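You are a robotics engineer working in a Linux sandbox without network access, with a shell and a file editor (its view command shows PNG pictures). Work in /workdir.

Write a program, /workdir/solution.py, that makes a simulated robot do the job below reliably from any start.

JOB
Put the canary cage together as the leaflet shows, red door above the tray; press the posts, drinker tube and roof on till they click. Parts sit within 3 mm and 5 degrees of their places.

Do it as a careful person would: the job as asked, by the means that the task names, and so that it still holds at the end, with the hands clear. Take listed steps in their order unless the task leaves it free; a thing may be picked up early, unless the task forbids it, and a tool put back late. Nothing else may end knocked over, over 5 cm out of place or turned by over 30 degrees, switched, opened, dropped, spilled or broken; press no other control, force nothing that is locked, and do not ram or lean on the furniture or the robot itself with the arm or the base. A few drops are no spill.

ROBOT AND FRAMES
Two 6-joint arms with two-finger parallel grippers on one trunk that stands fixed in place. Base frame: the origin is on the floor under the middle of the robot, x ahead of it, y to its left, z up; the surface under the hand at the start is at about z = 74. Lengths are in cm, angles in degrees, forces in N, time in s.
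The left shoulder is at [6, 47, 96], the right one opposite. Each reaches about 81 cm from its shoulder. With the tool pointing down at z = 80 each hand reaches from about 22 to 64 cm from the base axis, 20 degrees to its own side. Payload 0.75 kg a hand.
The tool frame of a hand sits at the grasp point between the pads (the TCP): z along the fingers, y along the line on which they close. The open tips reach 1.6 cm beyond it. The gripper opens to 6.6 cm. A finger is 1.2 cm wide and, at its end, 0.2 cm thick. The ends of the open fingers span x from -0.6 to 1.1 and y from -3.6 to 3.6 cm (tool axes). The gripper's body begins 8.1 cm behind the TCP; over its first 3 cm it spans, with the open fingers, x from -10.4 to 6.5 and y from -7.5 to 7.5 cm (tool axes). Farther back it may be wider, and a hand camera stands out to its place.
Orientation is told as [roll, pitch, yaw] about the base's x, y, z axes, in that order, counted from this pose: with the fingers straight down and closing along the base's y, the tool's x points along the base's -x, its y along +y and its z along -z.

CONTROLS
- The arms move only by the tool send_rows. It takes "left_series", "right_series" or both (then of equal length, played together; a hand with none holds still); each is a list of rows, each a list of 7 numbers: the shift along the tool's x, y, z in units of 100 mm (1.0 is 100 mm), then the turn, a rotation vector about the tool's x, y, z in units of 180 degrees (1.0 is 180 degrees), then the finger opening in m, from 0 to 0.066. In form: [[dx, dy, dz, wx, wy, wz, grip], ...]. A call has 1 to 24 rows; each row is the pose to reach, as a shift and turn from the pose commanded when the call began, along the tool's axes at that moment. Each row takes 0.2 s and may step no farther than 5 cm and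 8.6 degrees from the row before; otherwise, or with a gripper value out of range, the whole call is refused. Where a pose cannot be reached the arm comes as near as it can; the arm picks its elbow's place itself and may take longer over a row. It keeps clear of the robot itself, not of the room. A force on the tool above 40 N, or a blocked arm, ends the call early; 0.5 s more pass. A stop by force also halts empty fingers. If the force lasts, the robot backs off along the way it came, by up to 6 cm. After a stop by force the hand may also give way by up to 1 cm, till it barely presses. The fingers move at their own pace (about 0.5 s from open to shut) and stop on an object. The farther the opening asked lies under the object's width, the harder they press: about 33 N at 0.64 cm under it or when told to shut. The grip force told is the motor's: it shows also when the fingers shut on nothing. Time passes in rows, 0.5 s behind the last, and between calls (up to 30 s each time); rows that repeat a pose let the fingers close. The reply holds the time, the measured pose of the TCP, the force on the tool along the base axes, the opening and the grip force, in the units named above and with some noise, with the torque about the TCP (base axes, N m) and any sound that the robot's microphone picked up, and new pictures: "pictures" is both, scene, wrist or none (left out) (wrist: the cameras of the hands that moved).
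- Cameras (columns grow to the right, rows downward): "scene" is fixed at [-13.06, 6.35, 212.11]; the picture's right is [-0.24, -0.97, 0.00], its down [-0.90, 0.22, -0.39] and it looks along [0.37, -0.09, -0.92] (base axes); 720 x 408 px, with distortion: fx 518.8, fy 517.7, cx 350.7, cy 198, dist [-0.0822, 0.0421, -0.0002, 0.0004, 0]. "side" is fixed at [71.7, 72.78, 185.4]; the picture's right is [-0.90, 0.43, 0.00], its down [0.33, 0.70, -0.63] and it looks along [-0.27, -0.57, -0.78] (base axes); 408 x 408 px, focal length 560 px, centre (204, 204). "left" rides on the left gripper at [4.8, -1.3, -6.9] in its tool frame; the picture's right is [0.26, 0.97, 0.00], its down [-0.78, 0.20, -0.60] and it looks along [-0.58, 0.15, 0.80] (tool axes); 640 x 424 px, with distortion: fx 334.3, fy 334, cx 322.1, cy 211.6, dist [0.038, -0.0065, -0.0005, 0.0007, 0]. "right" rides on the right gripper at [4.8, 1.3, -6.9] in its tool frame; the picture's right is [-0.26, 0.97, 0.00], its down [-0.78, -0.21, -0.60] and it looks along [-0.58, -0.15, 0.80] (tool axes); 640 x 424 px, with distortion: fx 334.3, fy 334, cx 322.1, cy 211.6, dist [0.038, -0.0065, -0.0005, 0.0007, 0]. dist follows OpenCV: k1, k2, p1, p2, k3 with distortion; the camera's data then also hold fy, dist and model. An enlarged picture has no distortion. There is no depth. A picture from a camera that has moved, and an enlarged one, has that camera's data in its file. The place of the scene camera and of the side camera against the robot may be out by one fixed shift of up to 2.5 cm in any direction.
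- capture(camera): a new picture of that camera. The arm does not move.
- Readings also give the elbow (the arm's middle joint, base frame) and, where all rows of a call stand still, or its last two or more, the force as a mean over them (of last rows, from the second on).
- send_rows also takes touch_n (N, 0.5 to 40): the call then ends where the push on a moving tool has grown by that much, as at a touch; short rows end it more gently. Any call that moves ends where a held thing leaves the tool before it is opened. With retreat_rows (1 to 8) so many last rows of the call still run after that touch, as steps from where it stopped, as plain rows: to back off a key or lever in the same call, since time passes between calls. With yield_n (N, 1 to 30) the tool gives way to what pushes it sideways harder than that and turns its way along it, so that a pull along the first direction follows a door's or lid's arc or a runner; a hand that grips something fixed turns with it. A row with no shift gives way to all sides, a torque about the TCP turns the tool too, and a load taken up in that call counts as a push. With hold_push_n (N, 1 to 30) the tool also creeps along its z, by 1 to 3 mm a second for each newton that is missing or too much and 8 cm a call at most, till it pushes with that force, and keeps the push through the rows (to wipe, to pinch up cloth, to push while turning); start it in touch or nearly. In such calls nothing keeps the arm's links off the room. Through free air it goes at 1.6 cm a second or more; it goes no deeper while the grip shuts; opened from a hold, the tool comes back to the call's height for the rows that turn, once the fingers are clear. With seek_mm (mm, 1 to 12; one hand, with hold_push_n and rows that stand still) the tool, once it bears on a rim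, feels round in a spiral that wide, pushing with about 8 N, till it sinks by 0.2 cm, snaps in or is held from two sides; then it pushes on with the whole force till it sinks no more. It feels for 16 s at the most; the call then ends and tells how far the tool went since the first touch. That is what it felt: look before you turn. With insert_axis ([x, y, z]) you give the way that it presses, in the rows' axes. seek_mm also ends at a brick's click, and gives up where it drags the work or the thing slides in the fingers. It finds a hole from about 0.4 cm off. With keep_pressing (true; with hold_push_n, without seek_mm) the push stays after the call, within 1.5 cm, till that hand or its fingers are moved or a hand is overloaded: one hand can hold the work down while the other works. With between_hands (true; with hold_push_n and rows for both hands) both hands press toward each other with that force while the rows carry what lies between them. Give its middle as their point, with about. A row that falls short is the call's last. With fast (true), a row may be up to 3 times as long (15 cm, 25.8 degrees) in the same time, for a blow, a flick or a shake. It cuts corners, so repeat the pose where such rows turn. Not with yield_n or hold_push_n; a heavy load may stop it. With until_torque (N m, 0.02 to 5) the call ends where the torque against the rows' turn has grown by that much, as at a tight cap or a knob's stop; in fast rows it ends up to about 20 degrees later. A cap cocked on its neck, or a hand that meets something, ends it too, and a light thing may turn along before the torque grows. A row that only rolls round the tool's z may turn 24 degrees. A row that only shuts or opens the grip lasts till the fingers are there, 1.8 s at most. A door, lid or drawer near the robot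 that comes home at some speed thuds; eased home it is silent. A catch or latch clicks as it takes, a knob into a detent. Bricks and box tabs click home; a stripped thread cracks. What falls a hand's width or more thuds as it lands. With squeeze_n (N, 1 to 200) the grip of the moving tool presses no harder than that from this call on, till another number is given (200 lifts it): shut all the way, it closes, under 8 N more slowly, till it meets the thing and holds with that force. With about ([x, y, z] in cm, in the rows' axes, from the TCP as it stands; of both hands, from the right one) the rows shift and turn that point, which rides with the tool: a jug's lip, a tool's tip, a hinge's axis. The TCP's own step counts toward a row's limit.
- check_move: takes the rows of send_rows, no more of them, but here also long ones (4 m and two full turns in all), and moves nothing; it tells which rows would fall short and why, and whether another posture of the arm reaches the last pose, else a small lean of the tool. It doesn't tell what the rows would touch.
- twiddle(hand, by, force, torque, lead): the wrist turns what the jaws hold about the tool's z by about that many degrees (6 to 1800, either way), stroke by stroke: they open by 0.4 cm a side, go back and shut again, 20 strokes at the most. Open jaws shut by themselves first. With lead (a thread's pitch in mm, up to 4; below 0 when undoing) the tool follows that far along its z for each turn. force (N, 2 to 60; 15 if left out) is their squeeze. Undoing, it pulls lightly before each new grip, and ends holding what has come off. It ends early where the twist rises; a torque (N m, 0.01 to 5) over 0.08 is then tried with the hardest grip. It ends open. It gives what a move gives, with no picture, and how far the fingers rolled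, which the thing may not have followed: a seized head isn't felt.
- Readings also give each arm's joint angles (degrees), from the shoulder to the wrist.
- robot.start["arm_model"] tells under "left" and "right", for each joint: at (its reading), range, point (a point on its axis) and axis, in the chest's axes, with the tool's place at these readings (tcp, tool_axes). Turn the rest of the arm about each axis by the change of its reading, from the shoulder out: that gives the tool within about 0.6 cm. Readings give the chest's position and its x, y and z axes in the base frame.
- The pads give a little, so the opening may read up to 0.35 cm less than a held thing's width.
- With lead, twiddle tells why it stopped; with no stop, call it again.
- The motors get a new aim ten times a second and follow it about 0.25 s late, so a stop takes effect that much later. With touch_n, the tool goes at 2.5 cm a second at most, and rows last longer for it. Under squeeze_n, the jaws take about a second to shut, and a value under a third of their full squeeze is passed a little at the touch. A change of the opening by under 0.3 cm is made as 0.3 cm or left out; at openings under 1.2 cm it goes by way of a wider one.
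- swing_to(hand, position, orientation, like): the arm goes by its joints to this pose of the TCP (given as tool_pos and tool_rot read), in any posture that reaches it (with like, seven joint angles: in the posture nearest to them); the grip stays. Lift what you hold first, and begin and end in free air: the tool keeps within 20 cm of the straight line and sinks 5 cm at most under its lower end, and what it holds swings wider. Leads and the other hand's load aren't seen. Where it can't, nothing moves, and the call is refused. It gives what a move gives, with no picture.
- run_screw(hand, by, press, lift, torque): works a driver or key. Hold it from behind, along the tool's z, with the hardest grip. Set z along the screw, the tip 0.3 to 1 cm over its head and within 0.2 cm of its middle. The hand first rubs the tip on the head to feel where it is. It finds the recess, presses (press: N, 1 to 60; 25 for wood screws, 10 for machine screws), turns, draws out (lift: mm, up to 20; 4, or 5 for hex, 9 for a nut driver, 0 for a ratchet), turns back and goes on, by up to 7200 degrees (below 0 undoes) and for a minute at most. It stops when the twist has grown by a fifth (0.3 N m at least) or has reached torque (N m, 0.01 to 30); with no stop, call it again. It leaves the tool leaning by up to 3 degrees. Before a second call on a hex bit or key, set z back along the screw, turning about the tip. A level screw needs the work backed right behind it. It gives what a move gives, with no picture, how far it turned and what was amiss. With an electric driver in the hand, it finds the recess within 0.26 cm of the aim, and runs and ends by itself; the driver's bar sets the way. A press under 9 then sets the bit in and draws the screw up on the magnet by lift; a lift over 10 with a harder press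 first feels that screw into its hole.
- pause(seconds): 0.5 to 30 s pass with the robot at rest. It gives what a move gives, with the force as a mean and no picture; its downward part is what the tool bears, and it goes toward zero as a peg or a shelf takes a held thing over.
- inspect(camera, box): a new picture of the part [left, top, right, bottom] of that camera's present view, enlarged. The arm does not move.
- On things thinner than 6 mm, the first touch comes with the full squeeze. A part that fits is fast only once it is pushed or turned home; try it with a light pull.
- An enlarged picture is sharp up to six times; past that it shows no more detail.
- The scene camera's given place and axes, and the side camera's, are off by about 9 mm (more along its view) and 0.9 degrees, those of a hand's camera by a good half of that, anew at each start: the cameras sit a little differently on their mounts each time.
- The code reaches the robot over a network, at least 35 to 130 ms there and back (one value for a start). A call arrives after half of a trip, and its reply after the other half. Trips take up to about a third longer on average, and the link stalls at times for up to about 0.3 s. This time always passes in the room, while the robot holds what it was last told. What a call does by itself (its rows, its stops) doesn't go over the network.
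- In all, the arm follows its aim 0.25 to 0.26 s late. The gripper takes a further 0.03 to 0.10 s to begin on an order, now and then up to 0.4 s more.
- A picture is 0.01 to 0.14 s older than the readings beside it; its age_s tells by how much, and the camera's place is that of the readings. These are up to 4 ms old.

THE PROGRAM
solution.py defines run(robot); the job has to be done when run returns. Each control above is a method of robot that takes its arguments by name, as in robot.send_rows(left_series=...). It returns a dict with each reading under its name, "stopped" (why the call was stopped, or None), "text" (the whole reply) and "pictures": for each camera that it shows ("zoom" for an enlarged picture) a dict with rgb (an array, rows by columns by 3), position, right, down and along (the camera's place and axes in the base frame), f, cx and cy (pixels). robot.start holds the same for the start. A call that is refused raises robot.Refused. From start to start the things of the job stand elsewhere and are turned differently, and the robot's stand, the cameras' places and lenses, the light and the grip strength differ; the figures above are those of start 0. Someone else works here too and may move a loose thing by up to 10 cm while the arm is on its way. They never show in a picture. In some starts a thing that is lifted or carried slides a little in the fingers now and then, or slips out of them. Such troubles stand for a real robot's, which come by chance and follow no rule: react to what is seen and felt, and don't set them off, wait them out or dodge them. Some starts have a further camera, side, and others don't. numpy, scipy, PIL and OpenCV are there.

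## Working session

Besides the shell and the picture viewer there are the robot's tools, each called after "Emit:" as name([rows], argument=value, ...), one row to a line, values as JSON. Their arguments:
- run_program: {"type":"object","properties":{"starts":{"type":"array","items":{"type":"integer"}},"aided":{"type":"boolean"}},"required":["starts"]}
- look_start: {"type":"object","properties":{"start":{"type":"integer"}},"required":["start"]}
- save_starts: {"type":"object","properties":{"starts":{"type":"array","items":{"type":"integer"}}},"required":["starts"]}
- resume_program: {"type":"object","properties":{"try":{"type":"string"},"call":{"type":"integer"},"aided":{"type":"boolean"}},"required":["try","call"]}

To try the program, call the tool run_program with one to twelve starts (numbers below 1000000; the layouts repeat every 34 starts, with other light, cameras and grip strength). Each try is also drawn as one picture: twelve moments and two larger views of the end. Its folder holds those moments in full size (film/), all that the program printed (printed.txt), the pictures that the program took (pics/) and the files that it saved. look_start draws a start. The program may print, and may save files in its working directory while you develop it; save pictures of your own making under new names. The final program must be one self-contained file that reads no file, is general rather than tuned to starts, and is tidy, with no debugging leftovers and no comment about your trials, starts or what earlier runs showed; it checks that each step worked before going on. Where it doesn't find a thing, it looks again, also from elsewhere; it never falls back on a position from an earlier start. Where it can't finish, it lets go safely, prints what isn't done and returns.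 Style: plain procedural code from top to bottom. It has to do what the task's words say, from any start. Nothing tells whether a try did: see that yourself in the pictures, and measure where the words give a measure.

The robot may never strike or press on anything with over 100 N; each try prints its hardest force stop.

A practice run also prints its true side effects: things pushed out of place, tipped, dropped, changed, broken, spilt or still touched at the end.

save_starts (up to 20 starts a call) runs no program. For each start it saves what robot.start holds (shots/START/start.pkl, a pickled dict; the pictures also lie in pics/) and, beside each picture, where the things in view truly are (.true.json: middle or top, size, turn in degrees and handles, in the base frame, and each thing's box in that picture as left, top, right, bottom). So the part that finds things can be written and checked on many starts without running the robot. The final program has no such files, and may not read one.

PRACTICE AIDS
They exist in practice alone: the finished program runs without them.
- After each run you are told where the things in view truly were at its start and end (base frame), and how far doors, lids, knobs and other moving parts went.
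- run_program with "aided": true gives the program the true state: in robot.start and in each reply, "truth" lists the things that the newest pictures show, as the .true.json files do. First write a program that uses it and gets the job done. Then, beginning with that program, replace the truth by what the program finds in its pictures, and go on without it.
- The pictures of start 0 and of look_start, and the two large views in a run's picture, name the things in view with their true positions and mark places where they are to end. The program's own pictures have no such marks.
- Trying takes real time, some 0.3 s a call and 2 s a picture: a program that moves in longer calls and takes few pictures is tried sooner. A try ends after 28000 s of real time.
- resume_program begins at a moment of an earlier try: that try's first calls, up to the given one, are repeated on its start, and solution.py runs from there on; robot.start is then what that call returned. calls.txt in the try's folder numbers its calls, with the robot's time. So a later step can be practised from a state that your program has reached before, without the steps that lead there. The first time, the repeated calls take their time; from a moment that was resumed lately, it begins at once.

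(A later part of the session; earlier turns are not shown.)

View /workdir/dev/o.png

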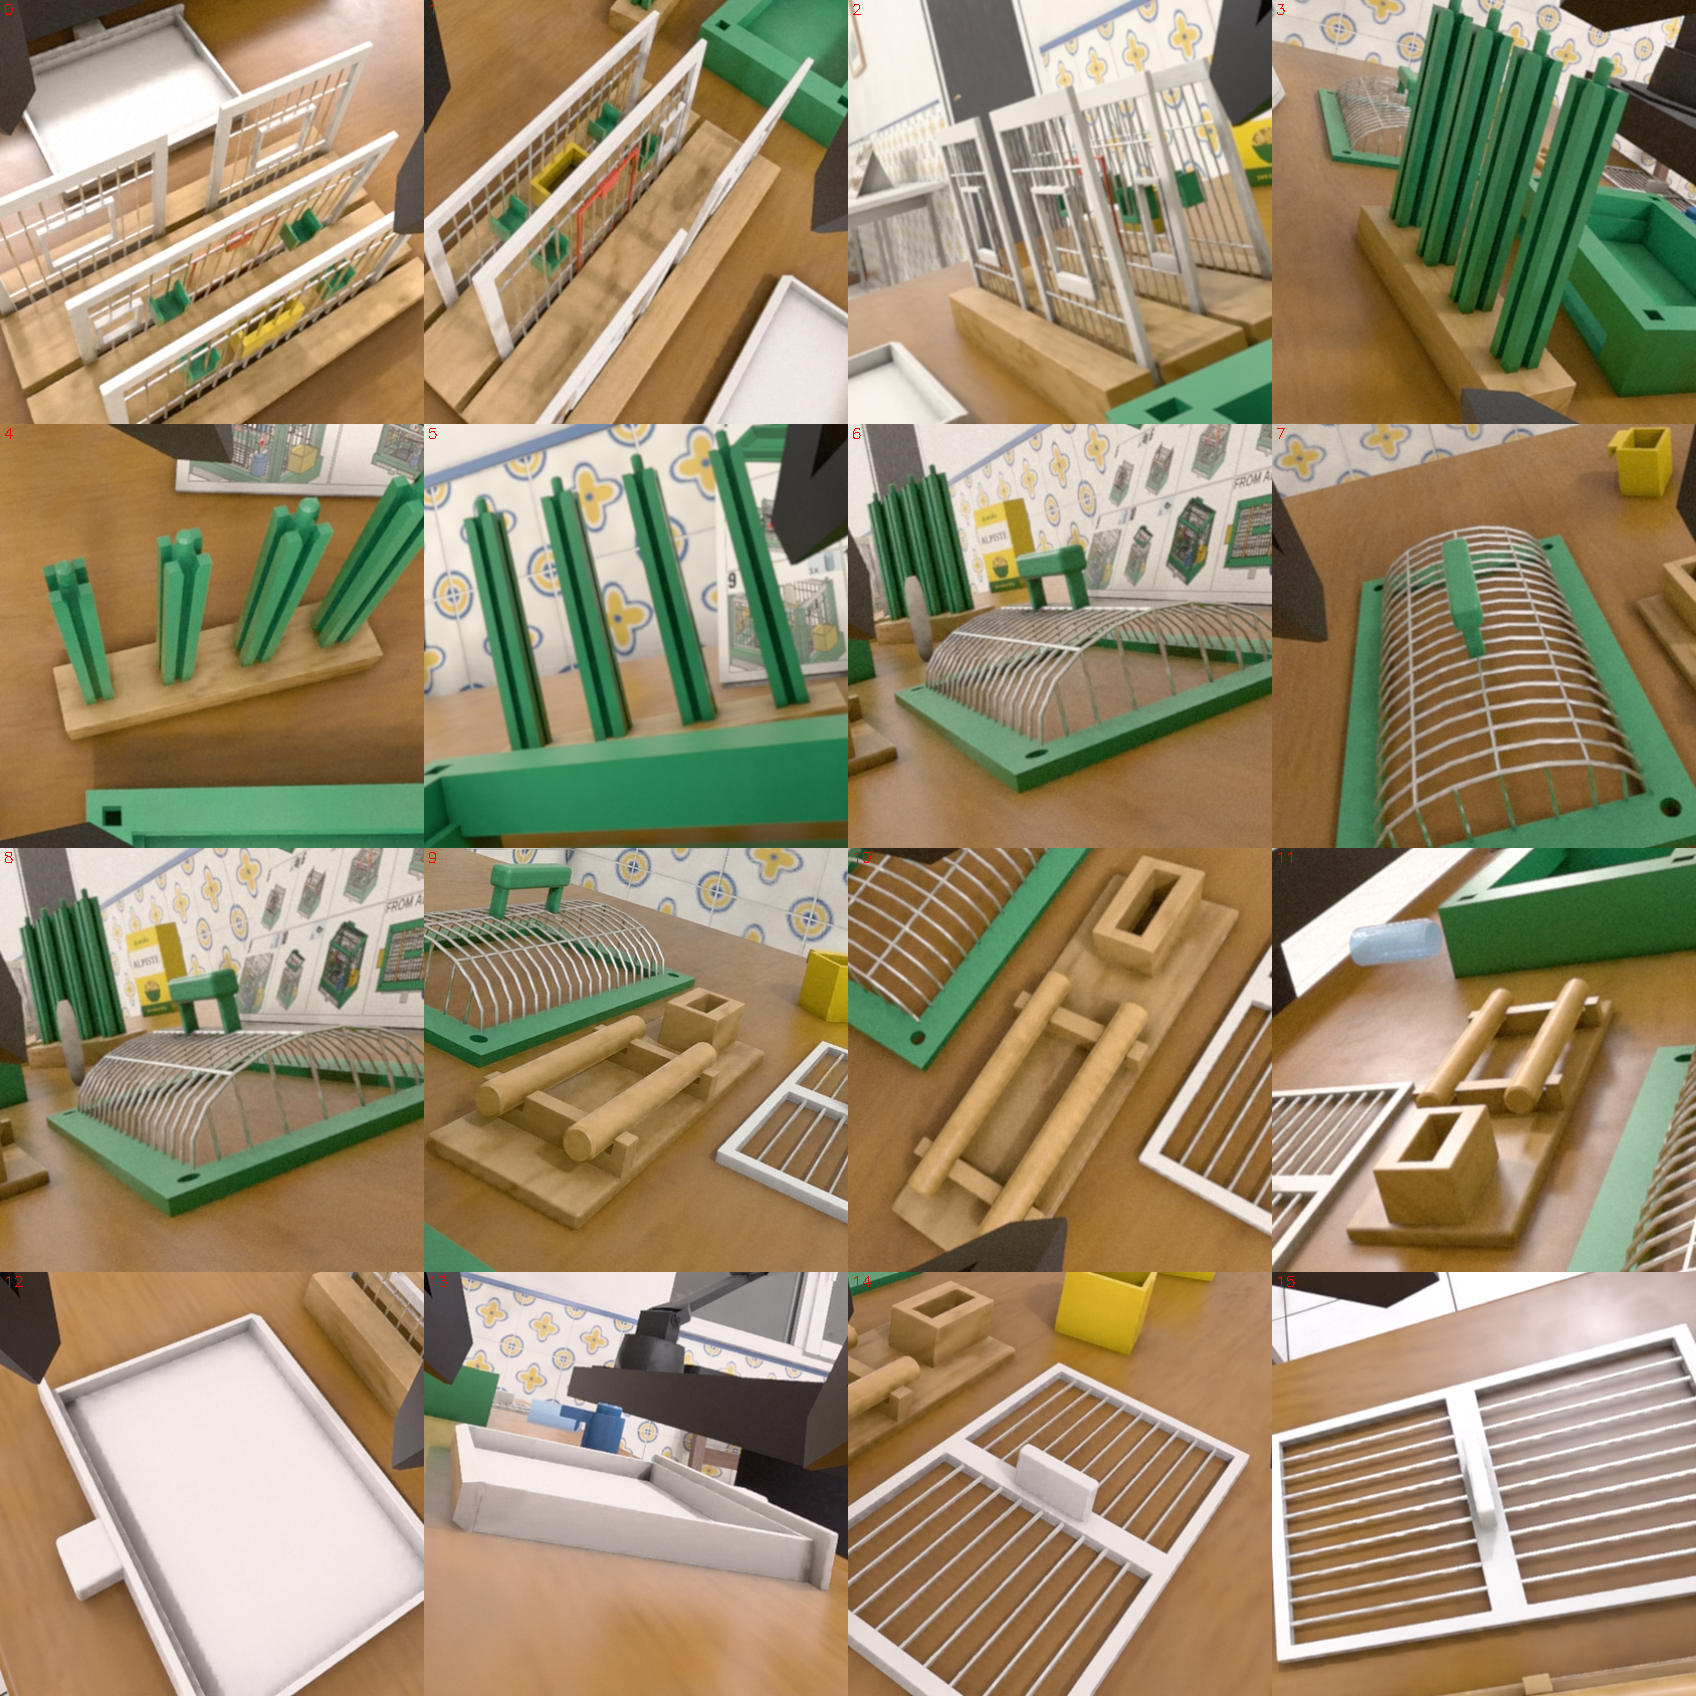

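```bash
cd /workdir/dev; wc -l src/*.py *.py; cat src/a_geom.py src/b_shapes.py
```

```text
  201 src/a_geom.py
   17 src/b_shapes.py
  206 src/c_vision.py
   82 src/d_arm.py
  117 src/e_belief.py
  233 src/f_motion.py
  159 src/g_look.py
   83 dv.py
   39 exp.py
   24 kin0.py
   54 lib0.py
   14 m.py
   13 mont.py
   33 ortho.py
   15 plot.py
   13 rot.py
   10 t.py
   41 t2.py
   22 vw.py
 1376 total
import itertools
from functools import lru_cache
from types import SimpleNamespace

import cv2
import numpy as np
from numpy.linalg import inv, norm
from scipy.spatial import ConvexHull, cKDTree
from scipy.spatial.transform import Rotation

TABLE = 74.0
HANDS = ("left", "right")
OTHER = {"left": "right", "right": "left"}

state = SimpleNamespace()
arms = {}
things = {}


class Trouble(Exception):
    """A step could not be done this way."""


# ---------------------------------------------------------------- poses (cm, degrees)

def frame(rot=None, pos=(0, 0, 0)):
    pose = np.eye(4)
    if rot is not None:
        pose[:3, :3] = rot
    pose[:3, 3] = pos
    return pose


def shift(x=0.0, y=0.0, z=0.0):
    return frame(None, (x, y, z))


def turn(axis, degrees):
    c, s = np.cos(np.radians(degrees)), np.sin(np.radians(degrees))
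    i, j = {"x": (1, 2), "y": (2, 0), "z": (0, 1)}[axis]
    pose = np.eye(4)
    pose[i, i], pose[i, j], pose[j, i], pose[j, j] = c, -s, s, c
    return pose


def twist(vector):
    """Pose from a shift (cm) and a rotation vector (radians)."""
    return frame(cv2.Rodrigues(np.array(vector[3:], float))[0], vector[:3])


def untwist(pose):
    return np.r_[pose[:3, 3], Rotation.from_matrix(pose[:3, :3]).as_rotvec()]


def apply(pose, points):
    return np.asarray(points, float) @ pose[:3, :3].T + pose[:3, 3]


def skew(v):
    return np.array([[0, -v[2], v[1]], [v[2], 0, -v[0]], [-v[1], v[0], 0.0]])


def adjoint(pose):
    """Maps a small motion in the axes of pose to the same motion in its parent's axes."""
    matrix = np.zeros((6, 6))
    matrix[:3, :3] = matrix[3:, 3:] = pose[:3, :3]
    matrix[:3, 3:] = skew(pose[:3, 3]) @ pose[:3, :3]
    return matrix


def gap(a, b):
    """Distance (cm) and angle (degrees) between two poses."""
    cosine = (np.sum(a[:3, :3] * b[:3, :3]) - 1) / 2
    return norm(a[:3, 3] - b[:3, 3]), np.degrees(np.arccos(np.clip(cosine, -1, 1)))


def blend(a, b, part):
    return a @ twist(untwist(inv(a) @ b) * part)


def spread(cm, degrees, axes=np.eye(4)):
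    """Covariance of a pose in its own axes, from standard errors along and about the given axes."""
    carry = adjoint(axes)
    return carry @ np.diag(np.r_[np.ones(3) * cm, np.radians(np.ones(3) * degrees)] ** 2) @ carry.T


def yaw_of(pose):
    return np.degrees(np.arctan2(pose[1, 0], pose[0, 0]))


def wrap(degrees, period=360):
    return (degrees + period / 2) % period - period / 2


DOWN = turn("y", 180)


# ---------------------------------------------------------------- shapes made of convex solids

GREEN, WHITE, YELLOW, BLUE, PALE, WOOD, BLACK, RED = range(8)


def solid(points, colour):
    points = np.array(points, float)
    planes = ConvexHull(points).equations
    alike = np.abs(planes[:, None] - planes).max(2) < 1e-6
    return {"points": points, "planes": planes[~np.tril(alike, -1).any(1)], "colour": colour}


def box(xs, ys, zs, colour):
    return solid(list(itertools.product(xs, ys, zs)), colour)


def taper(levels, colour):
    """Solid through rectangles, each (z, xs, ys)."""
    return solid([(x, y, z) for z, xs, ys in levels for x in xs for y in ys], colour)


def rod(rings, colour, pose=np.eye(4), sides=16, aspect=1.0):
    """Round solid about the z axis of pose, through rings of (z, radius)."""
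    angles = np.arange(sides) * 2 * np.pi / sides
    points = [(r * np.cos(a), aspect * r * np.sin(a), z) for z, r in rings for a in angles]
    return solid(apply(pose, points), colour)


def moved(solids, pose):
    return [solid(apply(pose, s["points"]), s["colour"]) for s in solids]


def join(solids):
    return {"solids": solids, "planes": np.vstack([s["planes"] for s in solids]),
            "first": np.cumsum([0] + [len(s["planes"]) for s in solids[:-1]]),
            "colours": np.array([s["colour"] for s in solids]), "corners": np.vstack([s["points"] for s in solids])}


def outside(shape, points):
    """How far each point lies outside each solid of the shape (a little less than that off a corner)."""
    return np.maximum.reduceat(shape["planes"][:, :3] @ points.T + shape["planes"][:, 3:], shape["first"])


def edge_points(solids, step):
    """Points along the solids' edges, each with the edge's direction, its two faces' normals and its colour."""
    rows = []
    for s in solids:
        on = np.abs(s["points"] @ s["planes"][:, :3].T + s["planes"][:, 3]) < 1e-6
        a, b = np.nonzero(np.triu(on.T.astype(int) @ on.astype(int), 1) >= 2)
        na, nb = s["planes"][a, :3], s["planes"][b, :3]
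        along = np.cross(na, nb)
        along /= norm(along, axis=1)[:, None]
        for k, ends in enumerate(s["points"][both] for both in (on[:, a] & on[:, b]).T):
            p, q = ends[np.argmin(ends @ along[k])], ends[np.argmax(ends @ along[k])]
            count = int(np.ceil(norm(q - p) / step))
            rest = np.r_[along[k], na[k], nb[k], s["colour"], norm(q - p) / count]
            rows.append(np.c_[p + np.outer(np.arange(0.5, count) / count, q - p), np.tile(rest, (count, 1))])
    return np.vstack(rows)


def surface_points(solids, step=1.0):
    """Corners, and points spread over the edges and faces of solids."""
    points = [s["points"] for s in solids] + [edge_points(solids, step)[:, :3]]
    for s in solids:
        spans = [np.arange(low + step / 2, high, step) for low, high in zip(s["points"].min(0), s["points"].max(0))]
        grid = np.stack(np.meshgrid(*spans), -1).reshape(-1, 3)
        height = grid @ s["planes"][:, :3].T + s["planes"][:, 3]
        on_face = grid - height.max(1)[:, None] * s["planes"][height.argmax(1), :3]
        points.append(on_face[(height.max(1) < 0) & (height.max(1) > -step)])
    points = np.vstack(points)
    return points[np.unique(np.round(points / step * 3), axis=0, return_index=True)[1]]


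def make_shape(solids, step=0.25, unseen=()):
    """Joins solids, and lays points along those of their edges that can show in a picture.

    Unseen solids stand for wires and the like: they are in the way of a hand, but not of a look."""
    shape, rows = join(solids), edge_points(solids, step)
    point, along, na, nb = rows[:, 0:3], rows[:, 3:6], rows[:, 6:9], rows[:, 9:12]
    probes = (np.cross(along, na) - 0.1 * na, np.cross(nb, along) - 0.1 * nb, na + nb)
    alike = shape["colours"][:, None] == rows[:, 12]
    buried = np.sum([((outside(shape, point + 0.01 * probe) < 0) & alike).any(0) for probe in probes], axis=0)
    keep = buried % 2 == 0
    shape.update(point=point[keep], along=along[keep], na=na[keep], nb=nb[keep], colour=rows[keep, 12].astype(int),
                 length=rows[keep, 13], hollow=buried[keep] == 2, cloud=surface_points([*solids, *unseen]))
    return shape


def middle_of(shape):
    return (shape["corners"].min(0) + shape["corners"].max(0)) / 2


def cast(shape, origin, rays):
    """Where (as a multiple of each ray) the rays first meet the shape, and the colour there."""
    height = (shape["planes"][:, :3] @ origin + shape["planes"][:, 3]).astype("f4")
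    slope = shape["planes"][:, :3].astype("f4") @ rays.T.astype("f4")
    slope[slope == 0] = 1e-12
    reach = -height[:, None] / slope
    enter = np.maximum.reduceat(np.where(slope < 0, reach, np.float32(0)), shape["first"])
    leave = np.minimum.reduceat(np.where(slope > 0, reach, np.float32(1e6)), shape["first"])
    enter[(enter >= leave) | (enter == 0)] = np.inf
    nearest = enter.argmin(0)
    reach = enter[nearest, np.arange(len(rays))]
    return reach, np.where(np.isfinite(reach), shape["colours"][nearest], -1)

# ---------------------------------------------------------------- the parts
# The cage's frame lies at the middle of the base's underside: x along it, the tray slot towards -y.

def base_shape():
    solids = [box((-11.4, 11.4), (-7.4, 7.4), (0.03, 0.3), GREEN), box((-9, 9), (5.2, 7.4), (0.3, 4.6), GREEN),
              box((-9, 9), (-7.4, -5.2), (2.1, 4.6), GREEN)]
    for s in (-1, 1):
        solids += [box((8.42 * s, 11.4 * s), (-7.4, 7.4), (0.3, 2.6), GREEN),
                   box((9 * s, 9.48 * s), (-7.4, 7.4), (2.6, 4.6), GREEN),
                   box((10.52 * s, 11.4 * s), (-7.4, 7.4), (2.6, 4.6), GREEN)]
        solids += [box((9.48 * s, 10.52 * s), ys, (2.6, 4.6), GREEN) for ys in ((-7.4, -6.52), (-5.48, 5.48), (6.52, 7.4))]
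    return make_shape(solids)


BASE = base_shape()
```

```bash
cd /workdir/dev; cat src/c_vision.py src/d_arm.py
```

```text
# ---------------------------------------------------------------- pictures

def ramp(value, low, high):
    return np.clip((value - low) / (high - low), 0, 1)


def told_pose(shot):
    axes = np.array([shot["right"], shot["down"], shot["along"]]).T
    return frame(Rotation.from_matrix(axes).as_matrix(), shot["position"])


def lens_of(shot):
    return {"f": np.array([shot["f"], shot.get("fy", shot["f"])]), "c": np.array([shot["cx"], shot["cy"]]) - 0.5,
            "dist": np.array(shot.get("dist", np.zeros(5)), float), "size": np.array(shot["rgb"].shape[1::-1])}


def prepare(shot):
    """A picture with its lens, and a map for each colour of the parts."""
    rgb = cv2.GaussianBlur(shot["rgb"].astype("f4"), (0, 0), 0.7)
    logs = np.log(rgb + 6)
    red, blue, light = logs[..., 0] - logs[..., 1], logs[..., 2] - logs[..., 1], rgb.max(2)
    tints = np.zeros((8,) + light.shape, "f4")
    tints[GREEN] = ramp(red, -0.12, -0.4) * ramp(blue, 0.1, -0.05)
    tints[WHITE] = ramp(blue, -0.45, -0.25) * ramp(np.abs(red), 0.3, 0.18) * ramp(light, 45, 80)
    tints[YELLOW] = ramp(blue + 2.2 * red, -0.15, -0.45) * ramp(red, -0.15, 0) * ramp(red, 0.36, 0.26)
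    tints[BLUE] = ramp(blue - red, 0.25, 0.6) * ramp(blue, 0, 0.15)
    tints[PALE] = ramp(blue - red, 0.0, 0.2) * ramp(blue, -0.12, 0) * ramp(light, 45, 80)
    tints[WOOD] = ramp(red, 0.1, 0.2) * ramp(blue, -0.25, -0.4) * ramp(light, 45, 80)
    tints[BLACK] = ramp(light, 75, 45) * ramp(rgb.max(2) - rgb.min(2), 28, 16)
    tints[RED] = ramp(red, 0.6, 0.85)
    return {"rgb": rgb, "tints": tints, **lens_of(shot)}


def project(pic, points):
    """Pixels of points that are given in the camera's axes."""
    depth = np.maximum(points[..., 2], 1e-3)
    x, y = np.clip(points[..., 0] / depth, -1.6, 1.6), np.clip(points[..., 1] / depth, -1.6, 1.6)
    k1, k2, p1, p2, _ = pic["dist"]
    r = x * x + y * y
    grow = 1 + k1 * r + k2 * r * r
    bent = x * grow + 2 * p1 * x * y + p2 * (r + 2 * x * x), y * grow + p1 * (r + 2 * y * y) + 2 * p2 * x * y
    return np.stack(bent, -1) * pic["f"] + pic["c"]


def rays_of(pic, pixels):
    matrix = np.array([[pic["f"][0], 0, pic["c"][0]], [0, pic["f"][1], pic["c"][1]], [0, 0, 1]])
    flat = cv2.undistortPoints(np.array(pixels, float).reshape(-1, 1, 2), matrix, pic["dist"]).reshape(-1, 2)
    return np.c_[flat, np.ones(len(flat))]


def sample(image, pixels):
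    pixels = pixels.astype("f4")
    return cv2.remap(image, pixels[..., 0], pixels[..., 1], cv2.INTER_LINEAR, borderMode=cv2.BORDER_REPLICATE)


def first_hit(bodies, rays):
    """Nearest meeting of a camera's rays with bodies, each a shape and its pose in the camera's axes."""
    reach, colour = np.full(len(rays), np.inf), np.full(len(rays), -1)
    for shape, pose in bodies:
        local = rays @ pose[:3, :3]
        origin = -pose[:3, 3] @ pose[:3, :3]
        with np.errstate(divide="ignore", invalid="ignore"):
            ends = (np.array([shape["corners"].min(0), shape["corners"].max(0)])[:, None] - origin) / local
        near = np.nonzero(np.maximum(ends.min(0).max(1), 0) <= ends.max(0).min(1))[0]
        if len(near):
            r, c = cast(shape, origin, local[near])
            closer = r < reach[near]
            reach[near[closer]], colour[near[closer]] = r[closer], c[closer]
    return reach, colour


def edge_marks(pic, shape, pose, others=(), most=450):
    """The shape's edge points that the camera sees, with the colour expected on either side of each."""
    point = apply(pose, shape["point"])
    facing_a = np.sum(shape["na"] @ pose[:3, :3].T * point, 1) < 0
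    facing_b = np.sum(shape["nb"] @ pose[:3, :3].T * point, 1) < 0
    sharp = np.sum(shape["na"] * shape["nb"], 1) < 0.8
    pixel = project(pic, point)
    shown = (facing_a != facing_b) | (sharp & (facing_a | shape["hollow"]))
    shown &= (point[:, 2] > 1) & (pixel > 4).all(1) & (pixel < pic["size"] - 5).all(1)
    index = np.nonzero(shown)[0]
    run = project(pic, point[index] + 0.01 * shape["along"][index] @ pose[:3, :3].T) - pixel[index]
    length = norm(run, axis=1) * 100 * shape["length"][index] + 1e-9
    spacing = max(2.5, length.sum() / (2 * most))
    take = np.diff(np.floor(np.r_[0, np.cumsum(length)] / spacing)) > 0
    index, run = index[take], run[take]
    normal = np.c_[-run[:, 1], run[:, 0]] / (norm(run, axis=1)[:, None] + 1e-12)
    point, count = point[index], len(index)
    aside = np.c_[normal * 2 / pic["f"], np.zeros(count)] * point[:, 2:]
    rays = np.vstack([point, point - aside, point + aside])
    reach, colour = first_hit([(shape, pose), *others], rays)
    reach, colour = reach.reshape(3, count), colour.reshape(3, count)
    own = shape["colour"][index]
    slack = 1 - 0.03 / point[:, 2]
    clear = (reach[0] > slack) & (reach[1:] > 1 - 0.6 / point[:, 2]).all(0) & (colour[1:] == own).any(0)
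    clear &= ~((colour[1:] == BLACK).any(0) & (own != BLACK))
    return {"index": index[clear], "point": shape["point"][index[clear]], "normal": normal[clear],
            "own": own[clear], "same": (colour[1:] == own).T[clear]}


def slopes(pic, pose, marks):
    """Pixels of the marks, and how far each moves across its edge for a small motion of the shape."""
    point = apply(pose, marks["point"])
    x, y, z = point.T
    nx, ny = (marks["normal"] * pic["f"]).T
    push = np.c_[nx / z, ny / z, -(nx * x + ny * y) / z ** 2] @ pose[:3, :3]
    return project(pic, point), np.c_[push, np.cross(marks["point"], push)]


def tint_at(pic, own, pixels):
    value = np.zeros(pixels.shape[:2], "f4")
    for colour in np.unique(own):
        value[own == colour] = sample(pic["tints"][colour], pixels[own == colour])
    return value


def edge_finds(pic, marks, pixel, span):
    """Along each mark's normal: where edges lie (pixels from the mark) and how well each suits it."""
    steps = np.arange(-span - 3, span + 4.0)
    line = pixel[:, None] + steps[:, None] * marks["normal"][:, None]
    tangent = (marks["normal"][:, ::-1] * [1, -1])[:, None]
    rgb = sum(sample(pic["rgb"], line + k * tangent) for k in (-1.5, 0, 1.5)) / 3
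    tint = tint_at(pic, marks["own"], line)
    change = norm(rgb[:, 2:] - rgb[:, :-2], axis=2)
    before, here, after = change[:, 1:-3], change[:, 2:-2], change[:, 3:-1]
    contrast = here / (norm(rgb[:, 3:-3], axis=2) + 40)
    suit = contrast ** 2 / (contrast ** 2 + 0.045 ** 2) * ((here >= before) & (here > after))
    for side, seen in enumerate(((tint[:, :-6] + tint[:, 1:-5]) / 2, (tint[:, 6:] + tint[:, 5:-1]) / 2)):
        suit *= np.where(marks["same"][:, side:side + 1], 0.02 + 0.98 * seen, 1 - 0.8 * seen)
    nudge = 0.5 * (before - after) / np.minimum(before - 2 * here + after, -1e-6)
    return steps[3:-3] + np.clip(nudge, -0.5, 0.5), suit


def mark_weights(pic, pose, marks):
    """One over the variance of each mark's place in the picture. Neighbours err alike, so only so many count."""
    scale = pic["f"][0] / apply(pose, marks["point"])[:, 2]
    return min(0.25, 24 / len(scale)) / (0.5 ** 2 + (0.025 * scale) ** 2)


def refine(pic, shape, pose, prior, cov, others, spans=(7, 4, 3)):
    """Fits a shape's pose, in the camera's axes, to the edges in a picture.

    Gives the pose, the information that the picture holds on it, and the share of its edges that were found."""
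    weight = inv(cov)
    info, share = np.zeros((6, 6)), 0.0
    for span in spans:
        marks = edge_marks(pic, shape, pose, others)
        if len(marks["own"]) < 12:
            return pose, np.zeros((6, 6)), 0.0
        pixel, slope = slopes(pic, pose, marks)
        where, suit = edge_finds(pic, marks, pixel, span)
        trust = mark_weights(pic, pose, marks)
        near = np.sqrt(1 + (0.03 * pic["f"][0] / apply(pose, marks["point"])[:, 2:]) ** 2)
        off, move = untwist(inv(prior) @ pose), np.zeros(6)
        for width in np.geomspace(span / 2, max(0.7, span / 5), 8):
            miss = where - (slope @ move)[:, None]
            vote = suit * np.exp(-0.5 * (miss / np.maximum(width, 0.7 * near)) ** 2)
            vote /= vote.sum(1, keepdims=True) + 0.15
            info = (slope.T * trust * vote.sum(1)) @ slope
            move += np.linalg.solve(info + weight, slope.T @ (trust * (vote * miss).sum(1)) - weight @ (off + move))
        pose = pose @ twist(move)
        share = (suit * np.exp(-0.5 * (miss / near) ** 2)).max(1).mean()
    return pose, info, share


def blurred_tint(pic, colour, level):
    """A colour's map, blurred over 2 ** (level / 2) pixels."""
    maps = pic.setdefault("blurred", {})
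    if (colour, level) not in maps:
        maps[colour, level] = cv2.GaussianBlur(pic["tints"][colour], (0, 0), 2 ** (level / 2))
    return maps[colour, level]


def scatter_search(pic, shape, pose, cov, others, count=2):
    """Draws poses from a covariance and narrows them down to those whose outline lies on its colour's rim.

    Gives a few such poses, each with a score."""
    marks = edge_marks(pic, shape, pose, others, most=140)
    rim = marks["same"][:, 0] != marks["same"][:, 1]
    if rim.sum() < 8:
        return []
    root = np.linalg.cholesky(cov)
    point, own = marks["point"][rim], marks["own"][rim]
    inward = (marks["normal"][rim] * np.where(marks["same"][rim, :1], -1, 1))[:, None]
    pixel = project(pic, apply(pose, point))
    flow = np.stack([project(pic, apply(pose @ twist(0.01 * step), point)) - pixel for step in root.T], 1) * 100
    reach = np.sqrt(np.mean(np.sum(flow ** 2, (1, 2))))
    draws, size = np.vstack([np.zeros(6), 1.4 * state.random.normal(size=(700, 6))]), 1.0
    while True:
        level = int(np.clip(2 * np.log2(0.22 * size * reach + 1e-9), 0, 7))
        spots, depth, score = pixel[:, None] + draws @ flow, 1.2 * 2 ** (level / 2) * inward, 0
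        for colour in np.unique(own):
            tint, mine = blurred_tint(pic, colour, level), own == colour
            score += (sample(tint, (spots + depth)[mine]) - sample(tint, (spots - depth)[mine])).sum(0) / len(own)
        order = np.argsort(-score * np.exp(-0.008 * np.sum(draws ** 2, 1)))
        best = []
        for k in order[:150]:
            if all(norm((draws[k] - draws[j]) @ flow, axis=1).mean() > max(2.5, 0.15 * size * reach) for j in best):
                best.append(k)
            if len(best) == 8:
                break
        if size * reach < 3:
            return [(score[k], pose @ twist(root @ draws[k])) for k in best[:count]]
        size *= 0.55
        draws = np.vstack([draws[best], np.repeat(draws[best], 45, 0) + size * state.random.normal(size=(45 * len(best), 6))])


# ---------------------------------------------------------------- the arms

SHOULDER = {"left": np.array([6, 47, 96.0]), "right": np.array([6, -47, 96.0])}
DECK, DECK_EDGE = 83.2, 17.6
DECK_SHAPE = join([box((-20, DECK_EDGE), (-62, 62), (DECK - 2.5, DECK), BLACK)])
LOWEST = np.array([-170, -98, 8, -168, 12, -168])
HIGHEST = np.array([170, 66, 172, 168, 120, 168])
LIMB = join([box((-3, 3), (-3, 3), (0, 33), BLACK)])
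LIMB["cloud"] = surface_points(LIMB["solids"], 2.0)
BODY = [box((-2.4, 3.0), (-7.5, 7.5), (-11.1, -7.6), BLACK), box((3.0, 6.6), (-2.5, 2.5), (-10, -6.6), BLACK),
        box((-11.7, -2.4), (-3, 3), (-17, -9.3), BLACK), box((-3, 3), (-3, 3), (-23, -11.1), BLACK)]


def finger_tips(width):
    return [taper([(1.6, (-0.49, 0.77), (s * width / 2, s * (width / 2 + 0.25))),
                   (-2.5, (-1.31, 1.84), (s * width / 2, s * (width / 2 + 1.45)))], BLACK) for s in (-1, 1)]


@lru_cache(maxsize=None)
def hand_shape(width):
    roots = [taper([(-2.5, (-1.31, 1.84), (s * width / 2, s * (width / 2 + 1.45))),
                    (-7.6, (-2.6, 3.1), (s * width / 2, s * (width / 2 + 2.5)))], BLACK) for s in (-1, 1)]
    shape = join(finger_tips(width) + roots + BODY)
    shape["cloud"] = surface_points(shape["solids"], 2.0)
    return shape


def link_poses(hand, q):
    """Poses of the six links; each joint turns about the z or y axis of its link."""
    waist = shift(*SHOULDER[hand]) @ turn("z", q[0])
    upper = waist @ turn("y", q[1])
    elbow = upper @ shift(6, 0, 30) @ turn("y", q[2])
    fore = elbow @ shift(z=30) @ turn("z", q[3])
    wrist = fore @ turn("y", q[4])
    return np.array([waist, upper, elbow, fore, wrist, wrist @ turn("z", q[5]) @ shift(z=20)])


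def tool_at(hand, q):
    return link_poses(hand, q)[5]


def joint_twists(links):
    """The motion (a twist at the base frame's origin) that each joint gives per degree."""
    axes = links[np.arange(6), :3, [2, 1, 1, 2, 1, 2]]
    return np.vstack([np.cross(links[:, :3, 3], axes).T, axes.T]) * np.radians(1)


def solve_joints(hand, pose):
    """Joint angles for a pose of the tool, with the elbow up and the wrist bent down; None out of reach."""
    wrist = pose[:3, 3] - 20 * pose[:3, 2] - SHOULDER[hand]
    upper, reach, kink = np.hypot(30, 6), norm(wrist), np.arctan2(6, 30)
    if not 5 < reach < upper + 30:
        return None
    lean = np.arctan2(np.hypot(*wrist[:2]), wrist[2]) - np.arccos((upper ** 2 + reach ** 2 - 900) / (2 * upper * reach))
    bend = np.arccos((reach ** 2 - upper ** 2 - 900) / (60 * upper))
    first = np.degrees([np.arctan2(wrist[1], wrist[0]), lean - kink, bend + kink])
    rest = (turn("z", first[0]) @ turn("y", first[1] + first[2]))[:3, :3].T @ pose[:3, :3]
    last = np.arctan2(rest[1, 2], rest[0, 2]), np.arccos(np.clip(rest[2, 2], -1, 1)), np.arctan2(rest[2, 1], -rest[2, 0])
    return np.r_[first, np.degrees(last)]


def joints_for(hand, pose):
    """True joint angles for a true pose of the tool, if the arm can work there."""
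    q = solve_joints(hand, pose)
    if q is None:
        return None
    read = q - arms[hand]["offset"]
    return q if (read > LOWEST).all() and (read < HIGHEST).all() and read[2] > 26 else None


def joints_now(hand):
    arm = arms[hand]
    return arm["read"] + arm["offset"] + arm["flex"]


def arm_bodies(hand, q=None, width=None):
    """The arm's shapes with their poses: hand, forearm, upper arm."""
    links = link_poses(hand, joints_now(hand) if q is None else q)
    width = round(arms[hand]["width"] if width is None else width, 1)
    return [(hand_shape(max(width, 0.0)), links[5]), (LIMB, links[2]), (LIMB, links[1] @ turn("y", 11))]
```

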